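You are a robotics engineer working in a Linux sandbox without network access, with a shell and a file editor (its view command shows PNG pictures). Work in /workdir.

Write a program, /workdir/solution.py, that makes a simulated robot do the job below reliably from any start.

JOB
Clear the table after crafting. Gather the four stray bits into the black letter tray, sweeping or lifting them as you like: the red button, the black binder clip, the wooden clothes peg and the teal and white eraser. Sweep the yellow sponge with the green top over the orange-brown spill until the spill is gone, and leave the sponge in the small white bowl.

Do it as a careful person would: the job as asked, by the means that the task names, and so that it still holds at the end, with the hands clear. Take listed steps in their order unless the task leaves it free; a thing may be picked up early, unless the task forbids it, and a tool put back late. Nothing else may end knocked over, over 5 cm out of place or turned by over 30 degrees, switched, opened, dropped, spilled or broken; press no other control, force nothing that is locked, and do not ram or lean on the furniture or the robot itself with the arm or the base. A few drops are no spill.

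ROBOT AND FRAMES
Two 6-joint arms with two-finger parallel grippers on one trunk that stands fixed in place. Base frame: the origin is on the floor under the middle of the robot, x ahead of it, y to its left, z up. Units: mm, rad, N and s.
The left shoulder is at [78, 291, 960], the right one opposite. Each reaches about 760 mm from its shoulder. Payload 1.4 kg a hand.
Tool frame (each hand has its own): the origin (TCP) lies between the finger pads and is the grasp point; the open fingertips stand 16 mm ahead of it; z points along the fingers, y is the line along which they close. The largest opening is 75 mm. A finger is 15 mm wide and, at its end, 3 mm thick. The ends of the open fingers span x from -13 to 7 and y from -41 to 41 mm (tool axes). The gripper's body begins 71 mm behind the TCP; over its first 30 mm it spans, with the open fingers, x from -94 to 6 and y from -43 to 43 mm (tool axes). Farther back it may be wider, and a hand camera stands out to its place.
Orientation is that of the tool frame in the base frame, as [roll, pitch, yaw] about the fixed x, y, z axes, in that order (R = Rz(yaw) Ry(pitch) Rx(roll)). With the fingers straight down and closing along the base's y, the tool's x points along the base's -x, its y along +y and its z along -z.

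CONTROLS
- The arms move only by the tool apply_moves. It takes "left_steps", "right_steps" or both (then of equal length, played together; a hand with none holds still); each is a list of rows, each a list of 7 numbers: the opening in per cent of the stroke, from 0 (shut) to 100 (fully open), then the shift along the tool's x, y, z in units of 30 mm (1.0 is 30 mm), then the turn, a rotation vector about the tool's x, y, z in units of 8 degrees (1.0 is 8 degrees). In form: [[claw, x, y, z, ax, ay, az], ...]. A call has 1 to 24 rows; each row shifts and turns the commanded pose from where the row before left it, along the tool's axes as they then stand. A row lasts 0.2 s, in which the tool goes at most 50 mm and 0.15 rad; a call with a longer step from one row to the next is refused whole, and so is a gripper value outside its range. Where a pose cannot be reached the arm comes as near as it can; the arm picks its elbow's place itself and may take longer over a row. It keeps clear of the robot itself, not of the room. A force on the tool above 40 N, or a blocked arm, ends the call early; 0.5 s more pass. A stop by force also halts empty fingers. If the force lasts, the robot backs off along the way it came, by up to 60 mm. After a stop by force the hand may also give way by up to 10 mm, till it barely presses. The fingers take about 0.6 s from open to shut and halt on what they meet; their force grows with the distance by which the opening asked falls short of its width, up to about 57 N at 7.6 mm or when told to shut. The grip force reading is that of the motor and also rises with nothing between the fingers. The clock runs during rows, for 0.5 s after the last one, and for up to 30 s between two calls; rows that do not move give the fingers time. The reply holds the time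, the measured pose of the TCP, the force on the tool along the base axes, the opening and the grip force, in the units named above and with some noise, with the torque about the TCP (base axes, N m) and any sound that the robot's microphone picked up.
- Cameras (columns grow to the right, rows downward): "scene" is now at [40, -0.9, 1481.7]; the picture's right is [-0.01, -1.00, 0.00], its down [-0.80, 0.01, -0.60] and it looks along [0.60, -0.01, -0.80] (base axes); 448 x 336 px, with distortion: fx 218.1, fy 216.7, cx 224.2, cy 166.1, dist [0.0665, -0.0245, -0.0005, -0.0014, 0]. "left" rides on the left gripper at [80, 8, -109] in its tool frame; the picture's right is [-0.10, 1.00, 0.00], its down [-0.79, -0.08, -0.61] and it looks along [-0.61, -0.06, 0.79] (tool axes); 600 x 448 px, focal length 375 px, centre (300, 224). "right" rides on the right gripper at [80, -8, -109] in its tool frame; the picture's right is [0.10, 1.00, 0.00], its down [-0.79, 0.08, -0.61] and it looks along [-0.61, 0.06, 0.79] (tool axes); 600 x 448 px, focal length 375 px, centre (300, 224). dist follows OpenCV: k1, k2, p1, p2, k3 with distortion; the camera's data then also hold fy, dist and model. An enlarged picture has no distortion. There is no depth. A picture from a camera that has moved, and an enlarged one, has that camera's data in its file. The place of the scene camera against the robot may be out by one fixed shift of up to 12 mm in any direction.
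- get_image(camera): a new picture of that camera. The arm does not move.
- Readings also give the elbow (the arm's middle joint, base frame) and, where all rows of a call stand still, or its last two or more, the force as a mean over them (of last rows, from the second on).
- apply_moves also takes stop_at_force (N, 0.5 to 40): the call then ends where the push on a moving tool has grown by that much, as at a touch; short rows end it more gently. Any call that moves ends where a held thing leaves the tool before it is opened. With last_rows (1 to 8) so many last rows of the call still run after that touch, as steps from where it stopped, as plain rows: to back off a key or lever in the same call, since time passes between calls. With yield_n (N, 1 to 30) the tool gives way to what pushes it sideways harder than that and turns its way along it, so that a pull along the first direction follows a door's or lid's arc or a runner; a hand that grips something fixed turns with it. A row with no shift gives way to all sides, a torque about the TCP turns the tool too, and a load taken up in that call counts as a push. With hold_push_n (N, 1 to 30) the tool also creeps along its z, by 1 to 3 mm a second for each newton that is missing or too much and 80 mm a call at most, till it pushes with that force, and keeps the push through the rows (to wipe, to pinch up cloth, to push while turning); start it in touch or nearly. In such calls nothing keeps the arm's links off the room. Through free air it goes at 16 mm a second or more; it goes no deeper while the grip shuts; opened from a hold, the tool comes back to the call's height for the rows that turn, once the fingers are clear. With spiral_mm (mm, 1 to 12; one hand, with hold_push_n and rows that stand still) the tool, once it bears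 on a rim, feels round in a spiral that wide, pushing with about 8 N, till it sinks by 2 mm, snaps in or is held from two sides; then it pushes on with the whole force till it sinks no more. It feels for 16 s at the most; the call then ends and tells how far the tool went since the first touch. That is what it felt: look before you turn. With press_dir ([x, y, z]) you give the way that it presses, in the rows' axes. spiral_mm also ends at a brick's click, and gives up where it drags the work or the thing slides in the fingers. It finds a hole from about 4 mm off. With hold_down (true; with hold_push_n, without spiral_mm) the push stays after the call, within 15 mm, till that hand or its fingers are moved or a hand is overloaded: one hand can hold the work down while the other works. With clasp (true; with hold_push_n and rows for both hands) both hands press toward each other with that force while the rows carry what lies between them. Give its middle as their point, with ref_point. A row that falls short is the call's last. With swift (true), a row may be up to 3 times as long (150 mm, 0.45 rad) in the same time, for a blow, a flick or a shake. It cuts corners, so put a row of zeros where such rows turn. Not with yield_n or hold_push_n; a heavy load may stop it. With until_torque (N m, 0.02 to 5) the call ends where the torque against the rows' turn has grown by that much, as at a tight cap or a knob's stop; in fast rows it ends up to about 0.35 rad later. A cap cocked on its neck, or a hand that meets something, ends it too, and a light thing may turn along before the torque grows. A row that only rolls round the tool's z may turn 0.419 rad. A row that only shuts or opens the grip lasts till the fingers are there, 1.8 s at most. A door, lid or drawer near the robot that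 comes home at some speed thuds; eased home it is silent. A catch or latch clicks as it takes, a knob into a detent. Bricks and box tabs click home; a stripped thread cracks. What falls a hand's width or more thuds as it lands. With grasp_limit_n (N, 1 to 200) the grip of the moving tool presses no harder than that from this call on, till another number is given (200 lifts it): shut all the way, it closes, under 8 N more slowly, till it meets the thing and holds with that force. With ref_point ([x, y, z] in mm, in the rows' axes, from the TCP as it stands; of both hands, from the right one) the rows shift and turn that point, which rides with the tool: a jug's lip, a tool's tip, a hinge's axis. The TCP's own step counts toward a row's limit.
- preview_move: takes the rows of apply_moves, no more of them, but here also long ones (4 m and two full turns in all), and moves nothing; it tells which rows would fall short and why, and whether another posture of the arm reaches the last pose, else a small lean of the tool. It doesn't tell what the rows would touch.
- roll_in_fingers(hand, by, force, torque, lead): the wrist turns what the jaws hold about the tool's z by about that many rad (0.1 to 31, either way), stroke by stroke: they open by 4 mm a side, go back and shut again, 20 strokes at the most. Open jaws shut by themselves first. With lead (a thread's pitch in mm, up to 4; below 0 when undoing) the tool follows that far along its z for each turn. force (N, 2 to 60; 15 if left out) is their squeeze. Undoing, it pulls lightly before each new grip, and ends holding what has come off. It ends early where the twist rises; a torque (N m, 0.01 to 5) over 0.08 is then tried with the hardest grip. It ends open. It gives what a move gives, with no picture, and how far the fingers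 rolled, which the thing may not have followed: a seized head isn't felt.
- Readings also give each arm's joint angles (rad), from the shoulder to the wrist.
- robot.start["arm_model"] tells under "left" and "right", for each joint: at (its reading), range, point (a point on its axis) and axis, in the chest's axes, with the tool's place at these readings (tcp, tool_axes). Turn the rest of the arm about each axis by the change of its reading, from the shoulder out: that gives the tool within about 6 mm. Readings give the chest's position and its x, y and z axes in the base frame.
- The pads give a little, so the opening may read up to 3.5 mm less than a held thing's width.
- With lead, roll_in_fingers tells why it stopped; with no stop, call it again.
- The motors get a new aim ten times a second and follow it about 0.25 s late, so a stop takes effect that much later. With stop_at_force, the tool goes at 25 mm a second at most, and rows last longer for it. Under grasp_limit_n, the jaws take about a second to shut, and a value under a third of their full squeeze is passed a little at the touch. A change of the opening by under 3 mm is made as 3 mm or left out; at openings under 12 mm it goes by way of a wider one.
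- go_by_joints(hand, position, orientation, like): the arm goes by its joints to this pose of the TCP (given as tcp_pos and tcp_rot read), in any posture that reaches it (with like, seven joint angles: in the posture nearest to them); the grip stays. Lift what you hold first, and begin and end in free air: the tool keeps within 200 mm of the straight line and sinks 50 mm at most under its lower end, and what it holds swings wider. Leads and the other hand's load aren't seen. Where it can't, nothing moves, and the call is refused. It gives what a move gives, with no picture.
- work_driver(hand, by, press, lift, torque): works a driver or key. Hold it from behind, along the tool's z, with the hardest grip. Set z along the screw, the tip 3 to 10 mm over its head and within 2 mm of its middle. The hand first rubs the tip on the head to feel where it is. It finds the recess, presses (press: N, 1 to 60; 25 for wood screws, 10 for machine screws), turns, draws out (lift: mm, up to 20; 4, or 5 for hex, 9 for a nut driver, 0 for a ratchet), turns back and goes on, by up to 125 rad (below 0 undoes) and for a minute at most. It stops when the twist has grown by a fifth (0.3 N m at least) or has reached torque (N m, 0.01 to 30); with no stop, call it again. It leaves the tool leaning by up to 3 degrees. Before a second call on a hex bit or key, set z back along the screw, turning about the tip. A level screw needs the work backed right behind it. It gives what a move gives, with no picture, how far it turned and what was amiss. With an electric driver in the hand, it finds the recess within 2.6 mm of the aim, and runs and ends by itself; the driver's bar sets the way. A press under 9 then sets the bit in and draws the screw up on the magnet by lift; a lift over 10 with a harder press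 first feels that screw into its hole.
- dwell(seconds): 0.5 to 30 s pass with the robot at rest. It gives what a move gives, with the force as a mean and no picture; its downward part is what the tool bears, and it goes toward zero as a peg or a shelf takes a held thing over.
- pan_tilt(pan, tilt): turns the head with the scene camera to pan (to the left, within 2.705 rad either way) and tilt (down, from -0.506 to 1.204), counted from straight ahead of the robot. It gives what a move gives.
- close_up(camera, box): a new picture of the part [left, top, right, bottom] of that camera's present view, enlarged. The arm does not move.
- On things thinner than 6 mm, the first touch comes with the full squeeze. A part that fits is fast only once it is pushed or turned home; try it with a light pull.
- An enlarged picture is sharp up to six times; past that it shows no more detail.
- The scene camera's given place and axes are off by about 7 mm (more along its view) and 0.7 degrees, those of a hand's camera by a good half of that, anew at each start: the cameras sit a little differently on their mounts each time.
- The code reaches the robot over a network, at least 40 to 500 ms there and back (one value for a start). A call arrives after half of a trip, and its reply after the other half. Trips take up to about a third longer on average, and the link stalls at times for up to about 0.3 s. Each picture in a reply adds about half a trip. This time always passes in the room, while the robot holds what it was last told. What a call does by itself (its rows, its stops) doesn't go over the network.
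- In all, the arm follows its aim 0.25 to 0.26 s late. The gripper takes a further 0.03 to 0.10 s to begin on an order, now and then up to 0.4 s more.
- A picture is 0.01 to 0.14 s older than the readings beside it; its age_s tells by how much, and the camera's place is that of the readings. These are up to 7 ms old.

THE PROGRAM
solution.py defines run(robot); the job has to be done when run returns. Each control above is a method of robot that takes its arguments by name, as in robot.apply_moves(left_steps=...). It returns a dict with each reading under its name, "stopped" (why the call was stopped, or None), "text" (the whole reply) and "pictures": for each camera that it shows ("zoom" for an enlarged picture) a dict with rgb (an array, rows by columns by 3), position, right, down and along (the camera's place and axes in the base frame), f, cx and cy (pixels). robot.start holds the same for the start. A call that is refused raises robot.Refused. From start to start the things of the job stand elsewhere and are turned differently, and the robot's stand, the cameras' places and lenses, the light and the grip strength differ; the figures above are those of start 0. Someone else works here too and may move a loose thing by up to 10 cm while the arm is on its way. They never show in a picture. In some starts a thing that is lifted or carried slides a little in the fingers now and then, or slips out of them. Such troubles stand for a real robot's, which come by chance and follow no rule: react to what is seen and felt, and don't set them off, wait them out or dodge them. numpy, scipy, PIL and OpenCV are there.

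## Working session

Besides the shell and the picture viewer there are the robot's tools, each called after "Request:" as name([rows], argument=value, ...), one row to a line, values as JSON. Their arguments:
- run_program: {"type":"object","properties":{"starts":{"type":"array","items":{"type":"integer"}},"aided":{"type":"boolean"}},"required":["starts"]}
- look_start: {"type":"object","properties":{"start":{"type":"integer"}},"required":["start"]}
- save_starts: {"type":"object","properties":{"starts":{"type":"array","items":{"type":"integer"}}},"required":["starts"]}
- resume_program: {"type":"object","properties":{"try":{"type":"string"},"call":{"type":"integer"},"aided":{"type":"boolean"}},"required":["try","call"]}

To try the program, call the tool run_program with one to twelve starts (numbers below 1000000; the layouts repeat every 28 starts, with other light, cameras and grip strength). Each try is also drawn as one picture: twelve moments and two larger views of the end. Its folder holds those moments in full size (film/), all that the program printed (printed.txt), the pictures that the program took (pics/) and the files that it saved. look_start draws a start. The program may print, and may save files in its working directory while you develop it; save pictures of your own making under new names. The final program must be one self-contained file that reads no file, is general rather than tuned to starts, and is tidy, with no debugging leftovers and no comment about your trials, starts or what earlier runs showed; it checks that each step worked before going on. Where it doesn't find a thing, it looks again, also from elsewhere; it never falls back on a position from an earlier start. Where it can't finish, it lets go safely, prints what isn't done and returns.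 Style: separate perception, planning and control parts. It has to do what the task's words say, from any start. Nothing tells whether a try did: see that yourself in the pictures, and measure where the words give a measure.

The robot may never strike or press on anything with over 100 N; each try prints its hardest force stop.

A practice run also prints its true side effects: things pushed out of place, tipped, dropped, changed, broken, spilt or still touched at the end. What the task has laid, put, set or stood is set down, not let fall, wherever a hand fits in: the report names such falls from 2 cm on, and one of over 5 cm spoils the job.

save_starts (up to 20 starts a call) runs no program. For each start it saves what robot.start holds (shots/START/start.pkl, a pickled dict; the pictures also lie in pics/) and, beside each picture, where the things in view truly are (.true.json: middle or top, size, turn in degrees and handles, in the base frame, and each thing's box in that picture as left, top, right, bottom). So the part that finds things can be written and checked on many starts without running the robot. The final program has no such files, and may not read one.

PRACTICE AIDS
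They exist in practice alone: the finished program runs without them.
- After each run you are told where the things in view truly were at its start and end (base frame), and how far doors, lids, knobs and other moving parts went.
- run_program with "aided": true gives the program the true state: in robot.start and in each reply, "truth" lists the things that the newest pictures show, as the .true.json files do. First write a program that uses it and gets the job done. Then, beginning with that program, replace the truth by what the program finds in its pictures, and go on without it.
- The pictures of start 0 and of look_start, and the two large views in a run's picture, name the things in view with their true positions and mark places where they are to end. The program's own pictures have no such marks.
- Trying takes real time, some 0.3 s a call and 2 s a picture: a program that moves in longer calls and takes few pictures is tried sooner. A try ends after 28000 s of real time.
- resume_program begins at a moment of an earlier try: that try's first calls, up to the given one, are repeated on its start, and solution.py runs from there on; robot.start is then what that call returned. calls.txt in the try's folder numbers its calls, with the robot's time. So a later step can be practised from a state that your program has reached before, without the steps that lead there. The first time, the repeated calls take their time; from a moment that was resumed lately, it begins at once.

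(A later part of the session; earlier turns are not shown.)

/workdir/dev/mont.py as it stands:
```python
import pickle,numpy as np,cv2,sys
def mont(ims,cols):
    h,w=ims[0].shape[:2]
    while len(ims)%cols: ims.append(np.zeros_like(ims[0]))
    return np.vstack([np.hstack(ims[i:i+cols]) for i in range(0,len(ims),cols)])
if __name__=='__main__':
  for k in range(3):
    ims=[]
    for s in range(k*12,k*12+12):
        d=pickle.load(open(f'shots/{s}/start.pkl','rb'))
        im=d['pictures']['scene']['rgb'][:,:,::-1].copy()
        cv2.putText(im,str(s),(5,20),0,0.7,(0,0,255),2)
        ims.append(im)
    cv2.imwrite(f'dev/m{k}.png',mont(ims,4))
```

View /workdir/dev/v.png

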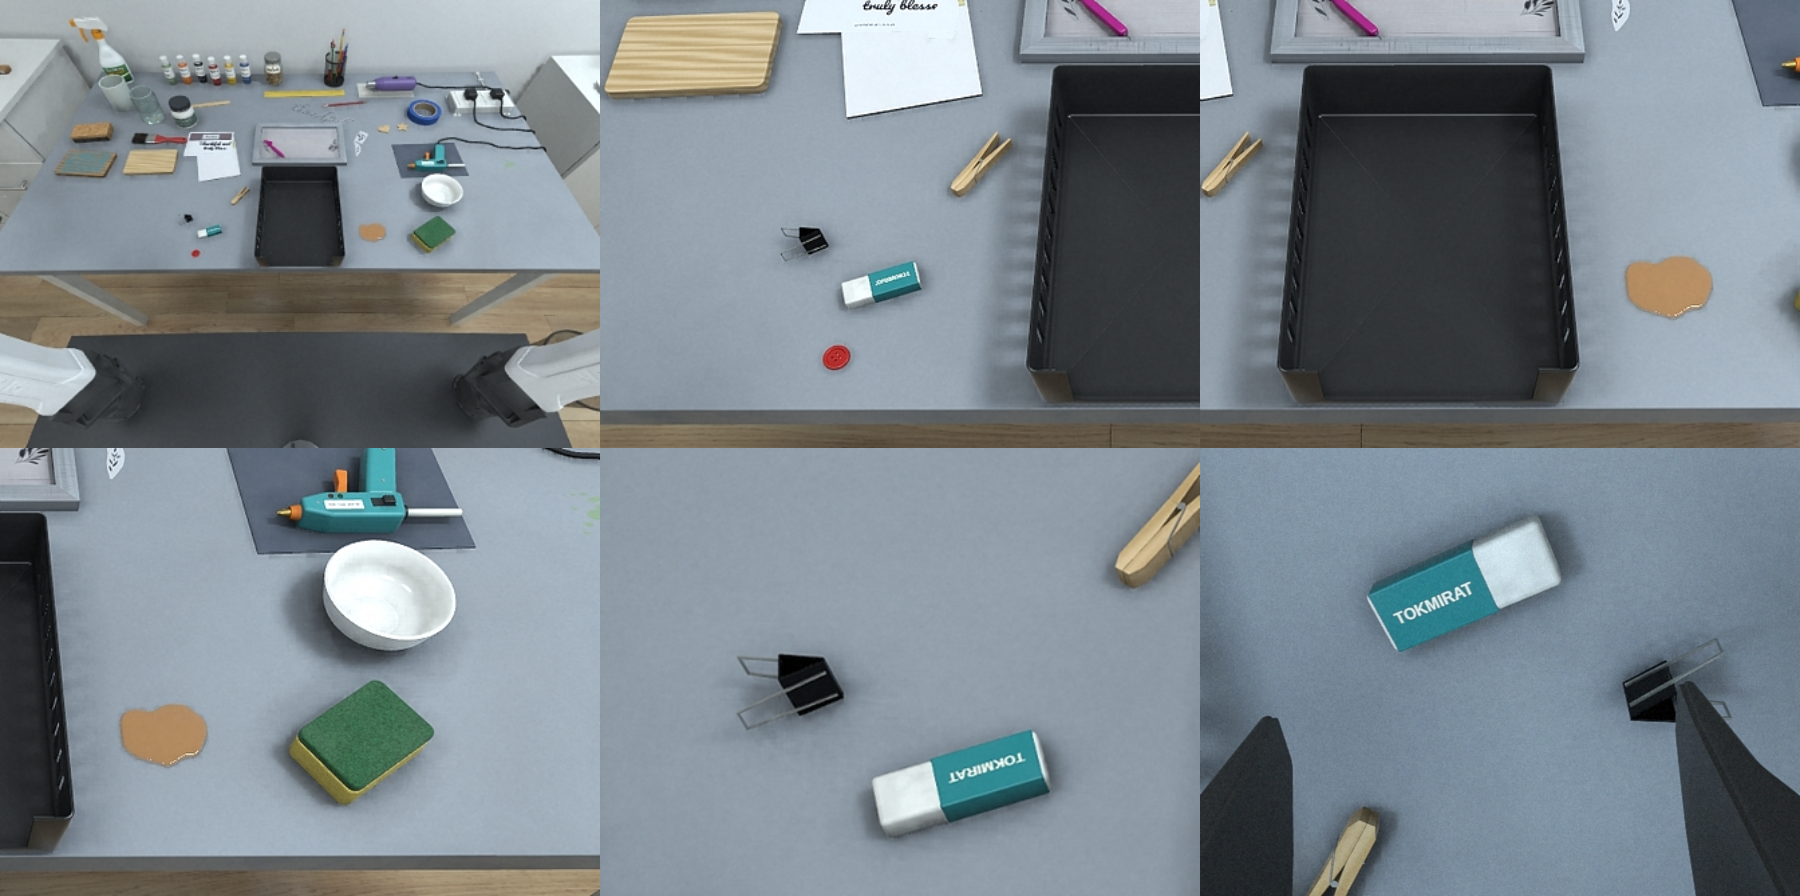

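```bash
cd /workdir; cat > dev/xlib.py <<'E'
import numpy as np, pickle
from scipy.spatial.transform import Rotation as Rot
DOWN=np.diag([-1.,1,-1])
def Rz(a): return Rot.from_euler('z',a).as_matrix()
def pose(r,h): return np.array(r[h+'_tcp_pos']), Rot.from_euler('xyz',r[h+'_tcp_rot']).as_matrix()
def rows_to(p0,R0,p1,R1,claw,step=40,turn=0.13,rv=None):
    if rv is None: rv=Rot.from_matrix(R0.T@R1).as_rotvec()
    n=int(max(1,np.ceil(np.linalg.norm(p1-p0)/step),np.ceil(np.linalg.norm(rv)/turn)))
    rows=[];R=R0
    for i in range(n):
        d=R.T@((p1-p0)/n)
        rows.append([float(claw),*(d/30),*(rv/n/np.radians(8))]); R=R@Rot.from_rotvec(rv/n).as_matrix()
    return rows
class X:
    def __init__(s,robot):
        s.robot=robot; s.r=robot.start; s.log=[dict(robot.start,tag='start')]
        s.cmd={h:pose(s.r,h) for h in('left','right')}; s.claw={'left':100,'right':100}; s.yaw={'left':0,'right':0}
    def go(s,h,p,yaw=None,R=None,claw=None,step=40,**kw):
        if claw is not None: s.claw[h]=claw
        p=np.array(p,float); p0,R0=s.cmd[h]
        if R is None:
            if yaw is None: yaw=s.yaw[h]
            if abs(yaw-s.yaw[h])>2.5:
                s.go(h,(p+p0)/2,(yaw+s.yaw[h])/2,step=step); p0,R0=s.cmd[h]
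            R=Rz(yaw)@DOWN; s.yaw[h]=yaw
        rows=rows_to(p0,R0,p,R,s.claw[h],step=step)
        for i in range(0,len(rows),24):
            s.r=s.robot.apply_moves(**{h+'_steps':rows[i:i+24]},**kw)
            if s.r['stopped']: print('STOP',s.r['stopped']); break
        s.cmd[h]=(p,R)
        return s.r
    def still(s,h,n=1,claw=None,**kw):
        if claw is not None: s.claw[h]=claw
        s.r=s.robot.apply_moves(**{h+'_steps':[[s.claw[h],0,0,0,0,0,0]]*n},**kw); return s.r
    def pic(s,cam,tag='',box=None):
        r=s.robot.get_image(camera=cam) if box is None else s.robot.close_up(camera=cam,box=box)
        d={k:v for k,v in s.r.items() if k not in('pictures','truth')}
        d.update(pictures=r['pictures'],truth=r.get('truth'),tag=tag,cam=cam,pic_keys=list(r.keys()))
        s.log.append(d); return r
    def show(s,h,tag=''):
        r=s.r; print(tag,r['clock'],r[h+'_tcp_pos'],r[h+'_tcp_rot'],'F',r[h+'_contact_force'],'gap',r[h+'_finger_gap'],r[h+'_grip_force'],r['stopped'])
    def save(s): pickle.dump(s.log,open('log.pkl','wb'))
E
cat > solution.py <<'E'
import sys; sys.path.insert(0,'/workdir/dev')
from xlib import *
def run(robot):
    x=X(robot); rng=np.random.default_rng(1)
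    x.go('left',[200,520,1017]); x.go('right',[200,-560,1017])
    x.r=robot.pan_tilt(pan=0,tilt=1.0)
    T={t['name']:t for t in x.pic('scene','scene')['truth']}
    for box in ([110,120,230,210],[170,120,290,210],[240,120,360,210]): x.pic('scene','scenezoom',box)
    for name in ('button','eraser','clothes peg','binder clip'):
        c=np.array(T[name]['centre']); az=np.arctan2(c[1]-300,c[0]-60)
        for dy in (-1.7,-0.8,0,0.8,1.7):
            yaw=az+dy
            for z in (930,850):
                p=np.array([c[0],c[1],z])-Rz(yaw)@[(z-776)*0.55,0,0]+np.r_[rng.uniform(-10,10,2),0]
                x.go('left',p,yaw); x.still('left'); x.pic('left',name)
    x.go('left',[400,300,960],0)
    for c in (60,35,0):
        x.still('left',2,claw=c); x.pic('left',f'claw{c}')
    x.save()
E
```

```text
(no output)
```

Request:
run_program(starts=[0,14,17], aided=true)

```text
start 0: the program ran to its end; ended at 139 s after 137 calls; force stops 1, the hardest at 40 N; side effects: none; picture: runs/005_start0/film.png
truly, at the start (base frame, mm): button middle [384.0, 273.0, 762.0], turned -130.0 degrees; letter tray middle [490.0, 0.0, 792.0], turned -90.0 degrees; binder clip middle [481.0, 316.0, 772.0], turned -79.0 degrees; clothes peg middle [576.0, 182.0, 765.0], turned 148.0 degrees; eraser middle [448.0, 246.0, 766.0], turned 110.0 degrees; sponge middle [433.0, -357.0, 776.0]; small bowl middle [569.0, -405.0, 783.0], turned 102.0 degrees; binder clip jaw middle [493.0, 312.0, 772.0], turned to -0.0 degrees (shut 0.0, open 40.0); clothes peg jaw middle [568.0, 177.0, 765.0], turned to -0.0 degrees (shut 0.0, open 22.0)
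truly, at the end (base frame, mm): button middle [384.0, 273.0, 762.0], turned -130.0 degrees; letter tray middle [490.0, 0.0, 792.0], turned -90.0 degrees; binder clip middle [481.0, 316.0, 772.0], turned -79.0 degrees; clothes peg middle [585.0, 190.0, 765.0], turned 127.0 degrees; eraser middle [448.0, 246.0, 766.0], turned 110.0 degrees; sponge middle [433.0, -357.0, 776.0]; small bowl middle [569.0, -405.0, 783.0], turned 102.0 degrees; binder clip jaw middle [493.0, 312.0, 772.0], turned to -0.0 degrees (shut 0.0, open 40.0); clothes peg jaw middle [575.0, 189.0, 765.0], turned to -0.0 degrees (shut 0.0, open 22.0); white backing board middle [733.0, 268.0, 761.0], turned -77.0 degrees; spent backing paper middle [762.0, 234.0, 763.0], its own corners [[734.0, 248.0, 763.0], [732.0, 222.0, 763.0], [790.0, 224.0, 763.0], [792.0, 240.0, 763.0]], 100% lying open; burnisher middle [769.0, 78.0, 772.0], turned -140.0 degrees; olive sprig transfer middle [790.0, 113.0, 767.0], its own corners [[790.0, 126.0, 767.0], [754.0, 97.0, 767.0], [823.0, 111.0, 767.0], [828.0, 130.0, 767.0]], 100% lying open; printout middle [801.0, 304.0, 763.0], its own corners [[741.0, 379.0, 763.0], [744.0, 227.0, 763.0], [860.0, 229.0, 763.0], [857.0, 381.0, 761.0]], 100% lying open; bare wood plaque middle [710.0, 470.0, 766.0], turned -87.0 degrees; framed sign middle [800.0, 0.0, 767.0], turned -90.0 degrees
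truly, parts that move: binder clip jaw turns from 0 (shut) to 40 (open) degrees: -0 at the start, -0 to -0 on the way, -0 at the end; clothes peg jaw turns from 0 (shut) to 22 (open) degrees: -0 at the start, -0 to -0 on the way, -0 at the end
STOP stopped in row 3 (left hand): the force on the tool passed its limit at 40 N (the readings are from after the stop); the commanded pose is now the measured one

start 14: the program ran to its end; ended at 132 s after 137 calls; force stops 0; side effects: none; picture: runs/005_start14/film.png
truly, at the start (base frame, mm): button middle [426.0, 199.0, 762.0], turned 35.0 degrees; letter tray middle [440.0, 0.0, 792.0], turned -90.0 degrees; binder clip middle [329.0, 147.0, 772.0], turned -154.0 degrees; clothes peg middle [519.0, 331.0, 765.0], turned 42.0 degrees; eraser middle [384.0, 285.0, 766.0], turned -6.0 degrees; sponge middle [341.0, -324.0, 776.0]; small bowl middle [528.0, -375.0, 783.0], turned 76.0 degrees; clothes peg jaw middle [517.0, 340.0, 765.0], turned to -0.0 degrees (shut 0.0, open 22.0); binder clip jaw middle [329.0, 135.0, 772.0], turned to -0.0 degrees (shut 0.0, open 40.0)
truly, at the end (base frame, mm): button middle [426.0, 199.0, 762.0], turned 35.0 degrees; letter tray middle [440.0, 0.0, 792.0], turned -90.0 degrees; binder clip middle [329.0, 147.0, 772.0], turned -154.0 degrees; clothes peg middle [519.0, 331.0, 765.0], turned 42.0 degrees; eraser middle [384.0, 285.0, 766.0], turned -6.0 degrees; sponge middle [341.0, -324.0, 776.0]; small bowl middle [528.0, -375.0, 783.0], turned 76.0 degrees; clothes peg jaw middle [517.0, 340.0, 765.0], turned to -0.0 degrees (shut 0.0, open 22.0); binder clip jaw middle [329.0, 135.0, 772.0], turned to -0.0 degrees (shut 0.0, open 40.0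); white backing board middle [683.0, 268.0, 761.0], turned -77.0 degrees; bare wood plaque middle [660.0, 470.0, 766.0], turned -87.0 degrees; spent backing paper middle [712.0, 234.0, 763.0], its own corners [[684.0, 248.0, 763.0], [682.0, 222.0, 763.0], [740.0, 224.0, 763.0], [742.0, 240.0, 763.0]], 100% lying open; printout middle [751.0, 304.0, 763.0], its own corners [[691.0, 379.0, 763.0], [694.0, 227.0, 763.0], [810.0, 229.0, 763.0], [807.0, 381.0, 761.0]], 100% lying open; burnisher middle [719.0, 78.0, 772.0], turned -140.0 degrees; olive sprig transfer middle [740.0, 113.0, 767.0], its own corners [[740.0, 126.0, 767.0], [704.0, 97.0, 767.0], [773.0, 111.0, 767.0], [778.0, 130.0, 767.0]], 100% lying open; paint brush middle [765.0, 470.0, 767.0], turned 88.0 degrees
truly, parts that move: clothes peg jaw turns from 0 (shut) to 22 (open) degrees: -0 at the start, -0 to -0 on the way, -0 at the end; binder clip jaw turns from 0 (shut) to 40 (open) degrees: -0 at the start, -0 to -0 on the way, -0 at the end

start 17: the program ran to its end; ended at 166 s after 137 calls; force stops 0; side effects: none; picture: runs/005_start17/film.png
truly, at the start (base frame, mm): button middle [419.0, 187.0, 762.0], turned 11.0 degrees; letter tray middle [516.0, 38.0, 792.0], turned 84.0 degrees; binder clip middle [430.0, 297.0, 772.0], turned 170.0 degrees; clothes peg middle [567.0, 240.0, 765.0], turned 88.0 degrees; eraser middle [467.0, 347.0, 766.0], turned -174.0 degrees; sponge middle [455.0, -342.0, 776.0]; small bowl middle [580.0, -231.0, 783.0], turned -6.0 degrees; binder clip jaw middle [422.0, 288.0, 772.0], turned to -0.0 degrees (shut 0.0, open 40.0)
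truly, at the end (base frame, mm): button middle [419.0, 187.0, 762.0], turned 11.0 degrees; letter tray middle [516.0, 38.0, 792.0], turned 84.0 degrees; binder clip middle [430.0, 297.0, 772.0], turned 170.0 degrees; clothes peg middle [567.0, 240.0, 765.0], turned 88.0 degrees; eraser middle [467.0, 347.0, 766.0], turned -174.0 degrees; sponge middle [455.0, -342.0, 776.0]; small bowl middle [580.0, -231.0, 783.0], turned -6.0 degrees; clothes peg jaw middle [559.0, 245.0, 765.0], turned to -0.0 degrees (shut 0.0, open 22.0); binder clip jaw middle [422.0, 288.0, 772.0], turned to -0.0 degrees (shut 0.0, open 40.0); white backing board middle [733.0, 318.0, 761.0], turned -77.0 degrees; spent backing paper middle [762.0, 284.0, 763.0], its own corners [[734.0, 298.0, 763.0], [732.0, 272.0, 763.0], [790.0, 274.0, 763.0], [792.0, 290.0, 763.0]], 100% lying open; burnisher middle [769.0, 128.0, 772.0], turned -140.0 degrees; printout middle [801.0, 354.0, 763.0], its own corners [[741.0, 429.0, 763.0], [744.0, 277.0, 763.0], [860.0, 279.0, 763.0], [857.0, 431.0, 761.0]], 100% lying open; olive sprig transfer middle [790.0, 163.0, 767.0], its own corners [[790.0, 176.0, 767.0], [754.0, 147.0, 767.0], [824.0, 161.0, 767.0], [828.0, 180.0, 767.0]], 100% lying open; bare wood plaque middle [710.0, 520.0, 766.0], turned -87.0 degrees; framed sign middle [800.0, 50.0, 767.0], turned -90.0 degrees
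truly, parts that move: binder clip jaw turns from 0 (shut) to 40 (open) degrees: -0 at the start, -0 to -0 on the way, -0 at the end; clothes peg jaw turns from 0 (shut) to 22 (open) degrees: -0 at the start, -0 to -0 on the way, -0 at the end
```

```bash
cd /workdir; python3 -c "
import pickle,numpy as np
L=pickle.load(open('runs/005_start0/log.pkl','rb'))
print(L[6]['pic_keys'])
for i,d in enumerate(L):
    if d.get('cam')=='left':
        T={t['name']:t for t in d['truth']}
        print(i,d['tag'],d['left_tcp_pos'],d['left_tcp_rot'],d['left_joint angles'],d['left_contact_force'],T.get('clothes peg',{}).get('centre'))
" | cut -c1-190
```

```text
['stopped', 'text', 'taken', 'truth', 'pictures']
5 button [397.1, 365.3, 930.7] [3.141, 0.0, 1.368] [-0.068, 0.234, 0.0, 1.761, 1.148, 1.571, -1.841] [-3.5, 0.5, -0.1] [576.0, 182.0, 765.0]
6 button [385.8, 323.5, 853.7] [3.133, 0.002, 1.356] [0.059, 0.281, 0.0, 2.026, 0.827, 1.567, -1.724] [-0.2, 0.5, 1.6] [576.0, 182.0, 765.0]
7 button [326.1, 337.1, 926.0] [-3.138, -0.007, 2.248] [-0.007, 0.112, 0.0, 1.925, 1.114, 1.573, -0.902] [1.0, -0.9, -0.5] [576.0, 182.0, 765.0]
8 button [365.0, 302.8, 851.1] [3.135, 0.007, 2.257] [0.093, 0.342, 0.0, 1.951, 0.84, 1.571, -0.792] [-1.1, 0.2, 0.8] [576.0, 182.0, 765.0]
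9 button [303.1, 271.5, 928.0] [-3.14, 0.002, 3.054] [0.112, 0.084, 0.0, 1.944, 1.112, 1.569, 0.024] [1.9, 0.6, 0.7] [576.0, 182.0, 765.0]
10 button [345.0, 275.4, 851.5] [-3.14, 0.0, 3.056] [0.086, 0.335, 0.0, 1.96, 0.846, 1.569, 0.0] [-4.3, 0.6, 0.0] [576.0, 182.0, 765.0]
11 button [316.0, 222.8, 926.9] [3.138, -0.009, -2.428] [0.164, 0.112, 0.0, 1.922, 1.119, 1.567, 0.878] [0.7, 0.2, -0.6] [576.0, 182.0, 765.0]
12 button [350.7, 245.1, 853.7] [-3.131, 0.007, -2.426] [0.08, 0.304, 0.0, 1.993, 0.833, 1.569, 0.794] [-0.9, -1.2, 1.2] [576.0, 182.0, 765.0]
13 button [379.2, 188.3, 926.4] [3.131, 0.004, -1.525] [0.211, 0.229, 0.0, 1.782, 1.141, 1.573, 1.827] [1.1, 0.9, -1.7] [576.0, 182.0, 765.0]
14 button [380.3, 227.2, 853.3] [-3.134, 0.003, -1.524] [0.093, 0.29, 0.0, 2.012, 0.833, 1.574, 1.709] [-0.1, -0.3, 1.4] [576.0, 182.0, 765.0]
15 eraser [475.3, 321.3, 924.3] [-3.128, 0.0, 1.304] [0.054, 0.541, 0.0, 1.356, 1.258, 1.573, -1.784] [2.2, -1.1, -0.9] [576.0, 182.0, 765.0]
16 eraser [459.3, 296.7, 855.3] [3.136, -0.002, 1.302] [0.117, 0.532, 0.0, 1.651, 0.951, 1.571, -1.721] [1.0, -0.2, 0.5] [576.0, 182.0, 765.0]
17 eraser [405.0, 317.0, 925.3] [-3.133, -0.009, 2.192] [0.051, 0.407, 0.0, 1.552, 1.196, 1.573, -0.899] [0.9, 0.0, -2.5] [576.0, 182.0, 765.0]
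18 eraser [426.6, 276.2, 855.5] [3.131, 0.011, 2.201] [0.15, 0.546, 0.0, 1.625, 0.953, 1.571, -0.791] [-0.7, 0.8, 2.0] [576.0, 182.0, 765.0]
19 eraser [358.5, 265.8, 927.3] [3.142, 0.003, 2.993] [0.117, 0.29, 0.0, 1.702, 1.147, 1.569, -0.031] [2.8, -0.4, -0.3] [576.0, 182.0, 765.0]
20 eraser [409.0, 245.2, 854.7] [-3.14, 0.007, 2.998] [0.154, 0.557, 0.0, 1.614, 0.963, 1.569, 0.01] [-5.0, 1.0, -0.5] [576.0, 182.0, 765.0]
21 eraser [384.8, 201.4, 925.3] [-3.142, -0.005, -2.478] [0.194, 0.38, 0.0, 1.587, 1.176, 1.567, 0.857] [2.0, 0.5, -1.7] [576.0, 182.0, 765.0]
22 eraser [415.6, 227.1, 854.0] [-3.138, 0.004, -2.478] [0.117, 0.545, 0.0, 1.639, 0.955, 1.571, 0.78] [-2.7, -0.3, 1.1] [576.0, 182.0, 765.0]
23 eraser [437.4, 163.1, 923.1] [3.129, 0.0, -1.58] [0.239, 0.48, 0.0, 1.454, 1.22, 1.567, 1.801] [0.4, 0.7, -2.4] [576.0, 182.0, 765.0]
24 eraser [448.7, 194.3, 852.8] [-3.129, -0.003, -1.578] [0.157, 0.543, 0.0, 1.648, 0.939, 1.569, 1.719] [0.1, -1.2, 2.0] [576.0, 182.0, 765.0]
25 clothes peg [546.0, 229.2, 884.4] [-3.133, 0.127, 3.101] [0.138, 1.115, 0.0, 0.487, 1.412, 1.574, 0.096] [-7.1, 2.0, -3.8] [576.0, 182.0, 765.0]
26 clothes peg [567.4, 226.9, 866.4] [-3.128, 0.182, 3.1] [0.136, 1.196, 0.0, 0.398, 1.365, 1.574, 0.093] [-7.8, 0.7, -4.0] [576.0, 182.0, 765.0]
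27 clothes peg [540.4, 203.3, 889.8] [-3.089, 0.099, -2.808] [0.157, 1.098, 0.0, 0.504, 1.429, 1.573, 0.489] [8.4, -1.1, -0.6] [576.0, 182.0, 765.0]
28 clothes peg [564.4, 208.6, 835.9] [-3.087, 0.108, -2.804] [0.141, 1.316, 0.0, 0.286, 1.419, 1.573, 0.475] [-0.6, 0.0, -2.8] [576.0, 182.0, 765.0]
29 clothes peg [573.8, 183.2, 871.0] [-3.008, 0.134, -2.517] [0.166, 1.194, 0.0, 0.394, 1.365, 1.573, 0.78] [-6.6, 1.0, -5.2] [576.0, 182.0, 765.0]
30 clothes peg [576.3, 186.3, 855.2] [-3.018, 0.128, -2.515] [0.159, 1.232, 0.0, 0.38, 1.353, 1.573, 0.778] [-20.9, 3.1, -6.1] [576.0, 182.0, 765.0]
31 clothes peg [578.5, 179.1, 861.6] [-3.0, 0.114, -2.398] [0.164, 1.222, 0.0, 0.379, 1.36, 1.573, 0.899] [-1.5, -0.5, -3.2] [576.0, 182.0, 765.0]
32 clothes peg [563.6, 185.0, 834.2] [-3.079, 0.052, -2.401] [0.159, 1.346, 0.0, 0.239, 1.475, 1.573, 0.897] [0.9, -0.8, -3.7] [576.0, 182.0, 765.0]
33 clothes peg [557.6, 184.7, 834.6] [-3.102, 0.03, -2.348] [0.157, 1.346, 0.0, 0.237, 1.508, 1.573, 0.951] [0.2, -0.3, -4.4] [576.0, 182.0, 765.0]
34 clothes peg [559.4, 189.7, 832.2] [-3.102, 0.031, -2.339] [0.148, 1.34, 0.0, 0.258, 1.492, 1.573, 0.951] [0.4, 0.0, 0.9] [576.0, 182.0, 765.0]
35 binder clip [429.5, 247.9, 864.4] [3.119, 0.028, 2.326] [0.208, 0.559, 0.0, 1.567, 0.979, 1.573, -0.606] [4.2, -0.4, -0.1] [576.0, 182.0, 765.0]
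36 binder clip [454.8, 230.9, 790.7] [3.112, 0.04, 2.317] [0.236, 0.761, 0.0, 1.539, 0.791, 1.573, -0.588] [-4.4, 1.5, 1.1] [576.0, 182.0, 765.0]
37 binder clip [407.5, 190.5, 860.8] [-3.131, 0.046, -3.066] [0.267, 0.543, 0.0, 1.606, 0.948, 1.576, 0.34] [4.3, -0.8, -0.6] [576.0, 182.0, 765.0]
38 binder clip [441.9, 183.7, 789.7] [-3.129, 0.049, -3.063] [0.262, 0.775, 0.0, 1.517, 0.799, 1.576, 0.339] [-4.3, -0.2, 0.4] [576.0, 182.0, 765.0]
39 binder clip [427.8, 140.7, 861.6] [-3.103, 0.023, -2.269] [0.309, 0.581, 0.0, 1.545, 0.972, 1.576, 1.182] [4.7, -0.8, 0.9] [576.0, 182.0, 765.0]
40 binder clip [456.7, 156.5, 787.8] [-3.098, 0.028, -2.264] [0.255, 0.773, 0.0, 1.532, 0.785, 1.578, 1.133] [-3.8, 1.1, 0.9] [576.0, 182.0, 765.0]
41 binder clip [497.9, 117.2, 862.1] [-3.105, -0.011, -1.471] [0.312, 0.749, 0.0, 1.269, 1.087, 1.576, 1.983] [-0.5, -0.5, -1.8] [576.0, 182.0, 765.0]
42 binder clip [501.1, 145.6, 796.1] [-3.079, -0.017, -1.47] [0.251, 0.791, 0.0, 1.473, 0.812, 1.576, 1.923] [-0.7, -0.4, 1.4] [576.0, 182.0, 765.0]
43 binder clip [505.8, 148.7, 801.8] [-3.095, -0.019, -1.342] [0.246, 0.791, 0.0, 1.449, 0.852, 1.576, 2.046] [-3.5, 0.1, 0.3] [576.0, 182.0, 765.0]
44 binder clip [511.9, 164.1, 779.1] [-3.079, -0.036, -1.333] [0.206, 0.822, 0.0, 1.497, 0.75, 1.564, 2.016] [0.3, -0.3, 1.2] [585.0, 190.0, 765.0]
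45 claw60 [410.5, 176.1, 877.4] [-3.119, 0.059, -3.063] [0.297, 0.531, 0.0, 1.552, 0.995, 1.571, 0.374] [4.3, -1.4, -0.1] [585.0, 190.0, 765.0]
46 claw35 [409.1, 176.4, 878.1] [-3.119, 0.061, -3.063] [0.297, 0.525, 0.0, 1.557, 0.993, 1.571, 0.375] [3.9, -0.8, -0.5] [585.0, 190.0, 765.0]
47 claw0 [408.8, 176.3, 877.9] [-3.119, 0.059, -3.063] [0.297, 0.525, 0.0, 1.559, 0.993, 1.571, 0.375] [4.5, -1.3, -0.4] [585.0, 190.0, 765.0]
```

```bash
cd /workdir; cat > dev/fk.py <<'E'
import pickle,numpy as np
from scipy.spatial.transform import Rotation as Rot
np.set_printoptions(precision=3,suppress=True,linewidth=160)
IDX=[0,1,3,4,5,6]
def fk(m,q,chest=(0,0,960)):
    R=np.eye(3); t=np.zeros(3)
    for j,i in enumerate(IDX):
        a=np.array(m['axis'][i]); a/=np.linalg.norm(a); p=np.array(m['point'][i])
        Rj=Rot.from_rotvec(a*(q[j]-m['at'][i])).as_matrix()
        t=t+R@(p-Rj@p); R=R@Rj
    return R@np.array(m['tcp'])+t+chest, R@np.array(m['tool_axes']).T
if __name__=='__main__':
    for s in (0,14):
        L=pickle.load(open(f'runs/005_start{s}/log.pkl','rb'))
        m=L[0]['arm_model']['left']
        for d in L[5:45:4]:
            q=np.array(d['left_joint angles'])[IDX]
            p,R=fk(m,q); Rm=Rot.from_euler('xyz',d['left_tcp_rot']).as_matrix()
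            c=d['pictures']['left']
            print(p-d['left_tcp_pos'],np.degrees(Rot.from_matrix(R.T@Rm).as_rotvec()), Rm.T@(c['position']-d['left_tcp_pos']),Rm.T@c['along'],Rm.T@c['right'])
    # zero-pose geometry
    for s in (0,1,2):
      d=pickle.load(open(f'shots/{s}/start.pkl','rb'))
      for h in('left','right'):
        m=d['arm_model'][h]; P=np.array(m['point']); 
        print(h,[round(np.linalg.norm(P[b]-P[a]),1) for a,b in((0,1),(1,3),(3,4),(4,5),(5,6))], np.array(m['tool_axes'])@(P[6]-m['tcp']), np.array(m['tool_axes'])@(P[5]-m['tcp']))
E
python3 dev/fk.py
```

```text
[-0.066  0.135 -0.385] [-0.119  0.014  0.034] [  80.61     8.298 -110.195] [-0.61  -0.059  0.79 ] [-0.096  0.995 -0.001]
[ 0.113 -0.178  0.386] [-0.017 -0.031 -0.024] [  79.716    8.164 -109.973] [-0.609 -0.06   0.791] [-0.096  0.995  0.001]
[0.251 0.066 0.074] [-0.057  0.042 -0.036] [  80.052    7.559 -110.147] [-0.609 -0.061  0.791] [-0.097  0.995  0.002]
[-0.206  0.258  0.056] [-0.036 -0.062 -0.027] [  80.38     8.409 -109.857] [-0.61  -0.058  0.79 ] [-0.096  0.995 -0.   ]
[0.254 0.205 0.506] [-0.103  0.063 -0.034] [  79.511    7.833 -110.201] [-0.61  -0.061  0.79 ] [-0.098  0.995  0.002]
[-0.243 -0.364  0.097] [-0.038  0.012 -0.036] [  79.854    8.082 -110.074] [-0.61 -0.06  0.79] [-0.096  0.995  0.001]
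[-0.326 -0.236 -0.17 ] [ 0.087  0.051 -0.091] [  79.828    7.734 -109.84 ] [-0.611 -0.059  0.79 ] [-0.097  0.995 -0.   ]
[ 0.211  0.592 -0.233] [-0.015  0.063  0.059] [  79.74     7.578 -109.927] [-0.61 -0.06  0.79] [-0.095  0.996  0.002]
[-0.372  0.261 -0.434] [ 0.028 -0.135 -0.128] [  79.727    8.659 -110.08 ] [-0.609 -0.061  0.791] [-0.097  0.995  0.001]
[ 0.108 -0.003 -0.365] [0.062 0.062 0.016] [  79.984    7.193 -109.763] [-0.609 -0.06   0.791] [-0.097  0.995  0.   ]
[ 0.08   0.312 -0.376] [ 0.002  0.008 -0.023] [  80.589    8.316 -109.59 ] [-0.609 -0.06   0.791] [-0.098  0.995  0.   ]
[ 0.524 -0.151  0.434] [0.052 0.088 0.035] [  79.691    8.038 -110.108] [-0.608 -0.059  0.792] [-0.098  0.995 -0.002]
[ 0.334  0.153 -0.024] [-0.102  0.002 -0.031] [  79.994    7.602 -109.783] [-0.61  -0.061  0.79 ] [-0.099  0.995  0.   ]
[-0.451  0.435 -0.545] [-0.023 -0.148  0.034] [  79.921    7.911 -109.948] [-0.608 -0.059  0.792] [-0.098  0.995 -0.001]
[ 0.061 -0.135 -0.432] [ 0.034 -0.037 -0.087] [  79.727    7.526 -109.661] [-0.61 -0.06  0.79] [-0.098  0.995 -0.001]
[0.106 0.355 0.668] [ 0.086 -0.033 -0.02 ] [  80.49     8.14  -109.953] [-0.608 -0.061  0.791] [-0.099  0.995  0.   ]
[-0.223  0.041  0.252] [-0.02  -0.018 -0.032] [  79.738    7.961 -109.937] [-0.608 -0.059  0.791] [-0.098  0.995 -0.001]
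[ 0.061  0.024 -0.065] [ 0.046 -0.003 -0.   ] [  80.157    7.58  -109.874] [-0.61 -0.06  0.79] [-0.099  0.995 -0.001]
[-0.024  0.413 -0.227] [-0.001 -0.118  0.094] [  79.937    8.297 -109.754] [-0.608 -0.059  0.791] [-0.098  0.995 -0.   ]
[ 0.223 -0.183  0.238] [-0.124  0.084  0.027] [  79.911    7.852 -109.743] [-0.61 -0.06  0.79] [-0.098  0.995 -0.   ]
left [np.float64(45.5), np.float64(264.0), np.float64(252.2), np.float64(83.9), np.float64(52.9)] [ -43.999   -0.071 -131.01 ] [ -78.816  -18.544 -166.356]
right [np.float64(45.5), np.float64(264.0), np.float64(252.3), np.float64(83.8), np.float64(53.1)] [ -43.911   -0.051 -130.97 ] [ -73.952   25.661 -166.349]
left [np.float64(45.5), np.float64(264.0), np.float64(252.3), np.float64(83.9), np.float64(53.0)] [ -44.034    0.012 -131.008] [ -78.799   18.761 -166.312]
right [np.float64(45.5), np.float64(264.0), np.float64(252.2), np.float64(83.9), np.float64(53.1)] [ -43.938   -0.04  -130.958] [ -80.095   16.068 -166.297]
left [np.float64(45.5), np.float64(264.0), np.float64(252.2), np.float64(83.9), np.float64(53.0)] [ -43.992    0.021 -131.008] [ -76.384   22.661 -166.317]
right [np.float64(45.5), np.float64(264.0), np.float64(252.2), np.float64(83.9), np.float64(52.9)] [ -43.981    0.029 -131.045] [ -78.481   19.115 -166.346]
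```

```bash
cd /workdir; cat > dev/fit1.py <<'E'
import sys; sys.path.insert(0,'dev')
from fk import *
from scipy.optimize import least_squares
def corners(t):
    c=np.array(t['centre']); s=np.array(t['size'])/2; a=np.radians(t['yaw'])
    if t['name']=='button':
        th=np.linspace(0,6.283,24); return np.array([[c[0]+11*np.cos(x),c[1]+11*np.sin(x),z] for x in th for z in (760,764)])
    R=Rot.from_euler('z',a).as_matrix()
    return np.array([c+R@(s*[i,j,k]) for i in(-1,1) for j in(-1,1) for k in(-1,1)])
def camera(m,q,dq,mount,d):
    p0,R0=fk(m,q); p1,R1=fk(m,q+dq); D=R1@R0.T
    c=d['pictures']['left']; Rc=np.array([c['right'],c['down'],c['along']]).T
    pos=p1+D@(c['position']-p0)+R1@mount[:3]
    return pos,D@Rc@Rot.from_rotvec(mount[3:]).as_matrix()
def box(pos,Rc,X):
    v=(X-pos)@Rc; u=374.7*v[:,:2]/v[:,2:]+[300,224]
    return np.r_[u.min(0),u.max(0)]
for s in (0,14,17):
    L=pickle.load(open(f'runs/005_start{s}/log.pkl','rb')); m=L[0]['arm_model']['left']
    obs=[]
    for i,d in enumerate(L):
        if d.get('cam')!='left': continue
        q=np.array(d['left_joint angles'])[IDX]
        for t in d['truth']:
            if t['name'] in('button','eraser') and 'box' in t:
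                X=corners(t); b=box(*camera(m,q,np.zeros(6),np.zeros(6),d),X); B=np.array(t['box'],float)
                if min(B[:2])<2 or B[2]>597 or B[3]>300: continue
                if np.all(abs((B[2:]-B[:2])/(b[2:]-b[:2])-1)<0.12): obs.append((i,d,q,X,B,t['name']))
    def res(x,sag):
        r=[]
        for i,d,q,X,B,n in obs:
            dq=x[:6].copy()
            if sag:
                p,R=fk(m,q); reach=np.hypot(p[0]-60,p[1]-300)/500
                dq[1]+=x[12]*(reach-.8); dq[2]+=x[13]*(reach-.8)
            b=box(*camera(m,q,dq,x[6:12],d),X)-B
            r+=[(b[0]+b[2])/2,(b[1]+b[3])/2,0.3*(b[2]-b[0]),0.3*(b[3]-b[1])]
        return np.r_[r,x[:6]/0.05,x[6:9]/4,x[9:12]/0.008,x[12:]/0.03]
    for sag in(0,1):
        f=least_squares(res,np.zeros(14),args=(sag,),loss='soft_l1',x_scale=np.r_[[.01]*6,[1]*3,[.01]*5])
        r=f.fun[:4*len(obs)].reshape(-1,4)
        print(s,len(obs),'dq deg',np.degrees(f.x[:6]),'mount',f.x[6:9],np.degrees(f.x[9:12]),'sag',np.degrees(f.x[12:]),'rms',np.sqrt((r**2).mean(0)))
    if s==14:
      for o,rr in zip(obs,r): print(o[0],o[5][:3],np.round(rr,1))
E
python3 dev/fit1.py
```

```text
0 0 dq deg [0. 0. 0. 0. 0. 0.] mount [0. 0. 0.] [0. 0. 0.] sag [0. 0.] rms [nan nan nan nan]
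0 0 dq deg [0. 0. 0. 0. 0. 0.] mount [0. 0. 0.] [0. 0. 0.] sag [0. 0.] rms [nan nan nan nan]
14 0 dq deg [0. 0. 0. 0. 0. 0.] mount [0. 0. 0.] [0. 0. 0.] sag [0. 0.] rms [nan nan nan nan]
14 0 dq deg [0. 0. 0. 0. 0. 0.] mount [0. 0. 0.] [0. 0. 0.] sag [0. 0.] rms [nan nan nan nan]
17 0 dq deg [0. 0. 0. 0. 0. 0.] mount [0. 0. 0.] [0. 0. 0.] sag [0. 0.] rms [nan nan nan nan]
17 0 dq deg [0. 0. 0. 0. 0. 0.] mount [0. 0. 0.] [0. 0. 0.] sag [0. 0.] rms [nan nan nan nan]/workdir/dev/fit1.py:42: RuntimeWarning: Mean of empty slice.
  print(s,len(obs),'dq deg',np.degrees(f.x[:6]),'mount',f.x[6:9],np.degrees(f.x[9:12]),'sag',np.degrees(f.x[12:]),'rms',np.sqrt((r**2).mean(0)))
numpy/_core/_methods.py:136: RuntimeWarning: invalid value encountered in divide
  ret = um.true_divide(
```

```bash
cd /workdir; ls runs/005_start14/pics | head -20; python3 -c "
import pickle,numpy as np,cv2,sys
sys.path.insert(0,'dev')
from mont import mont
L=pickle.load(open('runs/005_start14/log.pkl','rb'))
print(L[6]['truth'][:2])
ims=[L[i]['pictures']['left']['rgb'][:,:,::-1].copy() for i in (9,10,16,20,30,36,38,40,42,45,46,47)]
cv2.imwrite('dev/v.png',cv2.resize(mont(ims,4),None,fx=.8,fy=.8,interpolation=cv2.INTER_AREA))
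"
```

```text
000_left.json
000_left.png
000_right.json
000_right.png
000_scene.json
000_scene.png
005_scene.json
005_scene.png
006_zoom.json
006_zoom.png
007_zoom.json
007_zoom.png
008_zoom.json
008_zoom.png
012_left.json
012_left.png
015_left.json
015_left.png
019_left.json
019_left.png
[{'name': 'button', 'centre': [426.0, 199.0, 762.0], 'size': [22.0, 21.0, 4.0], 'yaw': 35.0, 'tilt': 0, 'foot_top_z': [760.0, 764.0]}, {'name': 'letter tray', 'centre': [440.0, 0.0, 792.0], 'size': [220.0, 300.0, 65.0], 'yaw': -90.0, 'tilt': 0, 'foot_top_z': [760.0, 825.0]}]
```

View /workdir/dev/v.png

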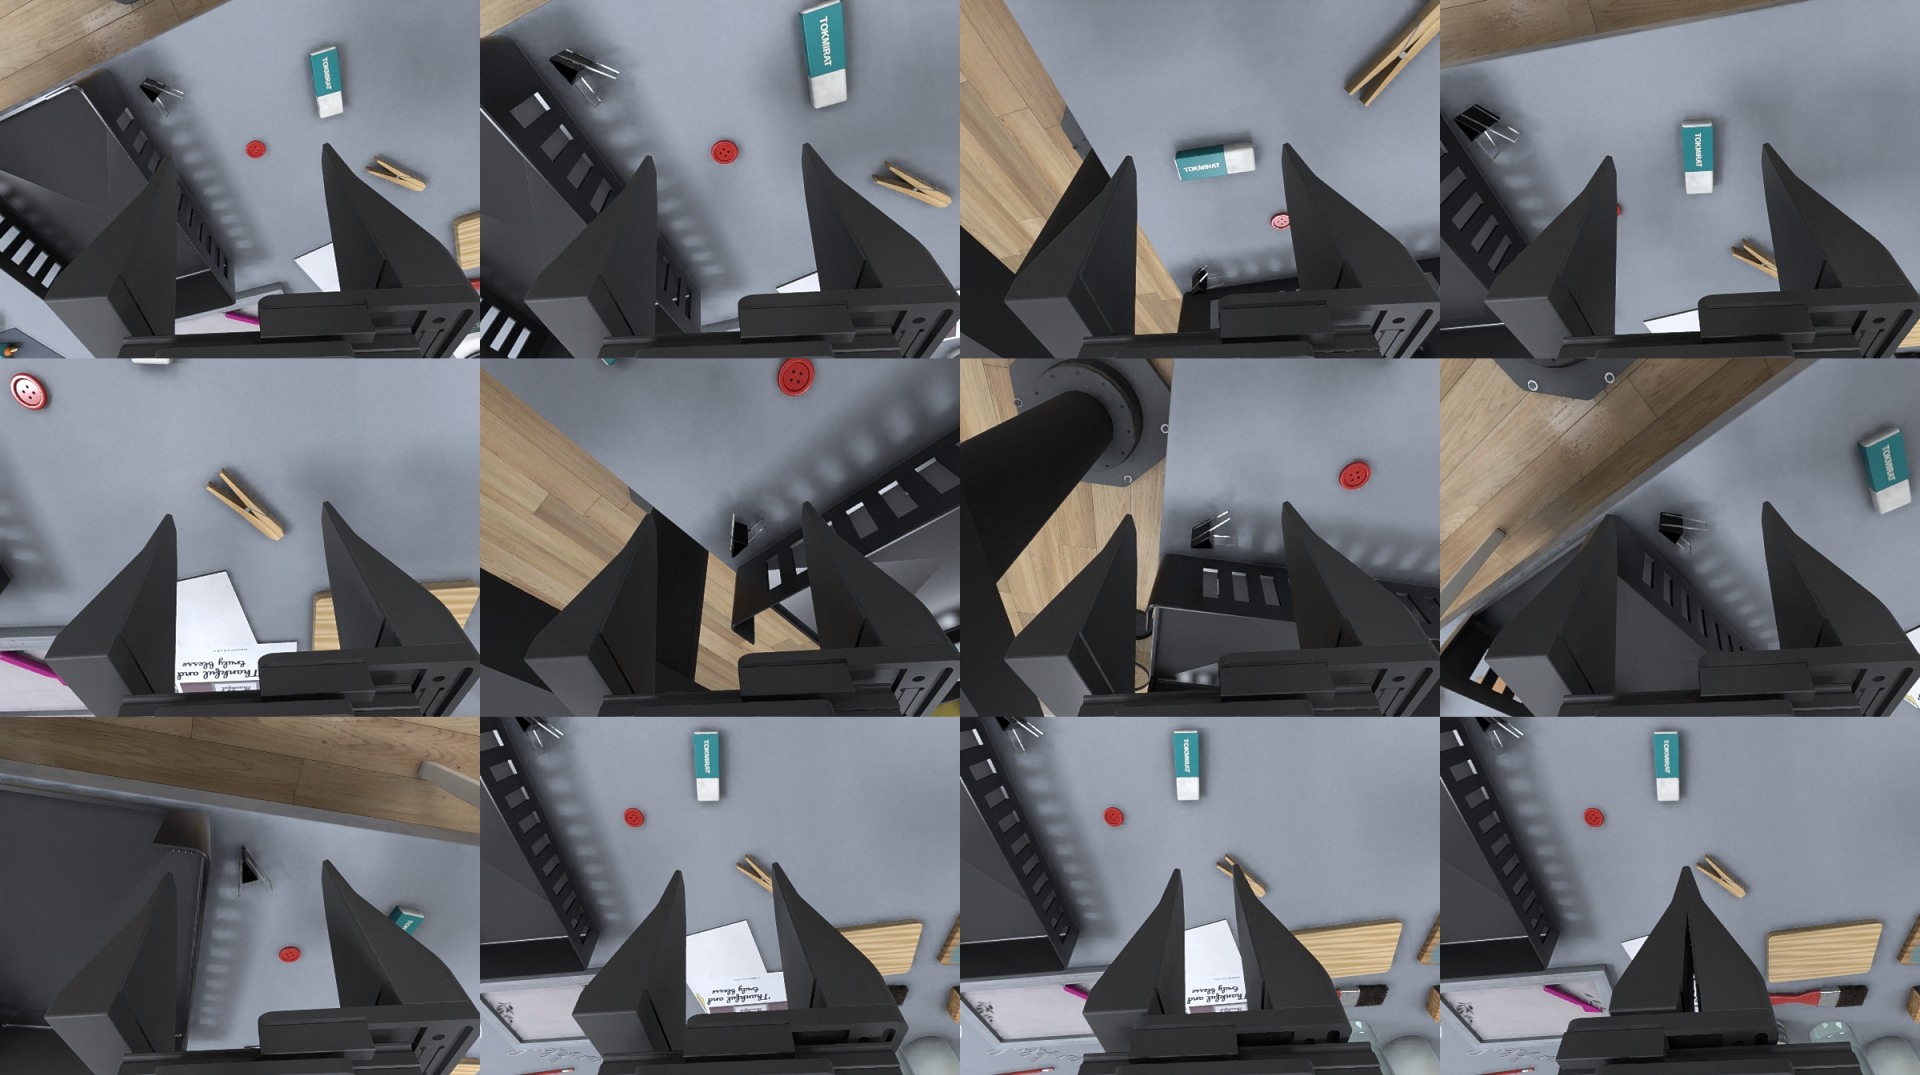

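```bash
cd /workdir; cat > dev/fit1.py <<'E'
import sys; sys.path.insert(0,'dev')
from fk import *
import cv2
from scipy.optimize import least_squares
def corners(t,sl=(-31,31)):
    c=np.array(t['centre']); a=np.radians(t['yaw'])
    if t['name']=='button':
        th=np.linspace(0,6.283,32); return np.array([[c[0]+10.8*np.cos(x),c[1]+10.8*np.sin(x),z] for x in th for z in (760,764)])
    R=Rot.from_euler('z',a).as_matrix()
    return np.array([c+R@[i,11*j,6*k] for i in sl for j in(-1,1) for k in(-1,1)])
def camera(m,q,dq,mount,d,h='left'):
    p0,R0=fk(m,q); p1,R1=fk(m,q+dq); D=R1@R0.T
    c=d['pictures'][h]; Rc=np.array([c['right'],c['down'],c['along']]).T
    u,_,vt=np.linalg.svd(Rc); Rc=u@vt
    pos=p1+D@(c['position']-p0)+R1@mount[:3]
    return pos,D@Rc@Rot.from_rotvec(mount[3:]).as_matrix()
def stat(u):
    hull=cv2.convexHull(u.astype(np.float32)); M=cv2.moments(hull)
    return np.array([M['m10']/M['m00'],M['m01']/M['m00'],np.sqrt(M['m00'])])
def pred(pos,Rc,X):
    v=(X-pos)@Rc; u=374.7*v[:,:2]/v[:,2:]+[299.5,223.5]
    return stat(u)
def blob(rgb,name,near):
    f=cv2.resize(rgb.astype(np.float32),None,fx=3,fy=3,interpolation=cv2.INTER_LINEAR); r,g,b=f[...,0],f[...,1],f[...,2]
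    s=r-(g+b)/2 if name=='button' else (g+b)/2-r
    if name=='button': m=(s>45)&(abs(g-b)<0.25*s+8)
    else: m=(s>42)&(g>b-14)
    n,lab,st,cen=cv2.connectedComponentsWithStats(m.astype(np.uint8))
    best=None
    for k in range(1,n):
        if st[k,4]>600 and np.linalg.norm(cen[k]/3-near[:2])<60 and (best is None or st[k,4]>st[best,4]): best=k
    if best is None: return None
    x,y,w,h,_=st[best]
    if x<4 or y<4 or x+w>1795: return None
    yy,xx=np.nonzero(lab==best)
    ring=cv2.dilate((lab==best).astype(np.uint8),np.ones((19,19)))>0
    if (f.max(2)[ring&(lab!=best)]<55).mean()>0.03: return None
    return stat((np.c_[xx,yy]-1)/3)
if __name__=='__main__':
  for s in (0,14,17):
    L=pickle.load(open(f'runs/005_start{s}/log.pkl','rb')); m=L[0]['arm_model']['left']
    obs=[]
    for i,d in enumerate(L):
        if d.get('cam')!='left': continue
        q=np.array(d['left_joint angles'])[IDX]
        for t in d['truth']:
            if t['name'] in('button','eraser'):
                X=corners(t,(-20,20)); b=pred(*camera(m,q,np.zeros(6),np.zeros(6),d),X)
                B=blob(d['pictures']['left']['rgb'],t['name'],b)
                if B is not None and abs(B[2]/b[2]-1)<0.13: obs.append((i,d,q,t,B,t['name']))
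    def res(x,sag):
        r=[]
        for i,d,q,t,B,n in obs:
            dq=x[:6].copy()
            if sag:
                p,R=fk(m,q); reach=np.hypot(p[0]-60,p[1]-300)/500
                dq[1]+=x[12]*(reach-.8); dq[2]+=x[13]*(reach-.8)
            b=pred(*camera(m,q,dq,x[6:12],d),corners(t,(-20+x[14],20+x[15])))-B
            r+=[b[0],b[1],0.5*b[2]]
        return np.r_[r,x[:6]/0.05,x[6:9]/4,x[9:12]/0.008,x[12:14]/0.03,x[14:]/20]
    for sag in(0,1):
        f=least_squares(res,np.zeros(16)+1e-3,args=(sag,),loss='soft_l1',x_scale=np.r_[[.01]*6,[1]*3,[.01]*5,1,1],diff_step=None,jac=lambda x,sag:np.array([(res(x+e,sag)-res(x-e,sag))/(2*e.sum()) for e in np.diag(np.r_[[.001]*6,[.1]*3,[.001]*5,.1,.1])]).T,max_nfev=15)
        r=f.fun[:3*len(obs)].reshape(-1,3)
        print(s,len(obs),'dq deg',np.degrees(f.x[:6]),'mount',f.x[6:9],np.degrees(f.x[9:12]),'sag',np.degrees(f.x[12:14]),f.x[14:],'rms',np.sqrt((r**2).mean(0)))
    if s==14:
      for o,rr in zip(obs,r): print(o[0],o[5][:3],np.round(rr,1),end=' | ')
      print()
E
python3 dev/fit1.py
```

```text
0 35 dq deg [-0.598  3.178 -3.715  3.718 -0.65  -0.395] mount [-0.348  0.465  0.126] [-0.09   0.657  0.338] sag [-0.  0.] [ -8.213 -16.117] rms [1.928 2.313 1.109]
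0 35 dq deg [-0.013  6.187 -6.112  4.369 -0.345  0.049] mount [  2.811   4.692 -13.157] [-0.482  0.08  -0.05 ] sag [ 2.504 -5.068] [-11.028 -17.062] rms [1.183 1.329 0.861]
14 39 dq deg [ 0.385 -4.306  1.413  1.813  0.764 -0.463] mount [11.444 -0.42  13.764] [-0.61  -0.504 -0.31 ] sag [0. 0.] [-11.312 -15.785] rms [1.739 1.932 0.526]
14 39 dq deg [ 0.223 -2.488  0.271  2.024  0.597 -0.593] mount [11.85  -0.907  7.194] [-0.678 -0.419 -0.243] sag [-0.075 -1.063] [-11.434 -15.63 ] rms [1.705 1.867 0.527]
5 but [-0.4 -1.7  0.9] | 6 but [-0.1 -4.4  1. ] | 7 but [0.3 0.3 0.5] | 7 era [ 0.3  3.7 -0.4] | 8 but [ 4.4 -3.2  0.7] | 9 but [2.3 0.5 0.3] | 9 era [ 0.7  2.  -0. ] | 10 but [2.  1.  0.2] | 10 era [-1.3  6.4 -0.5] | 11 but [1.5 1.2 0.4] | 12 but [0.2 0.8 0.4] | 13 but [-0.5  1.4  0.3] | 13 era [-1.3  0.5  0.8] | 14 but [-0.6  0.5  0.4] | 18 era [-1.   0.5  1.3] | 19 era [-4.3 -0.8  0.3] | 20 era [-0.9 -0.7  0.1] | 21 but [0.8 0.2 0.4] | 21 era [-0.2 -1.1  0.4] | 22 but [-0.1 -0.4  0.6] | 22 era [-2.1 -1.6  0.5] | 23 but [1.2 1.8 0.1] | 23 era [ 0.9 -0.3 -0.1] | 24 but [ 2.4 -0.1  0.1] | 24 era [ 1.7 -2.1 -0.1] | 29 but [-0.3  0.   0.5] | 35 but [-0.  -2.7  0.3] | 37 but [1.  2.1 0.4] | 38 but [ 4.4 -1.6  0.6] | 39 era [-2.1  3.2  0.7] | 41 but [1.2 0.3 0.6] | 42 but [-0.7 -0.9  0.5] | 43 but [1.  0.3 0.6] | 45 but [-0.2  0.1  0.5] | 45 era [-2.1 -0.1 -0.6] | 46 but [-0.6 -0.6  0.4] | 46 era [-2.3 -1.  -0.6] | 47 but [-0.2 -0.   0.5] | 47 era [-2.  -0.2 -0.5] | 
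17 17 dq deg [-1.584  0.417  0.06  -0.284 -3.226  1.797] mount [0.034 0.109 1.823] [-0.503 -0.004 -0.063] sag [ 0. -0.] [ -6.748 -13.396] rms [1.123 0.727 1.219]
17 17 dq deg [-1.651  0.204  0.089 -0.259 -3.293  1.673] mount [ 0.441 -0.48   2.967] [-0.55   0.109  0.046] sag [ 1.133 -0.936] [ -7.314 -14.035] rms [1.017 0.735 1.187]
```

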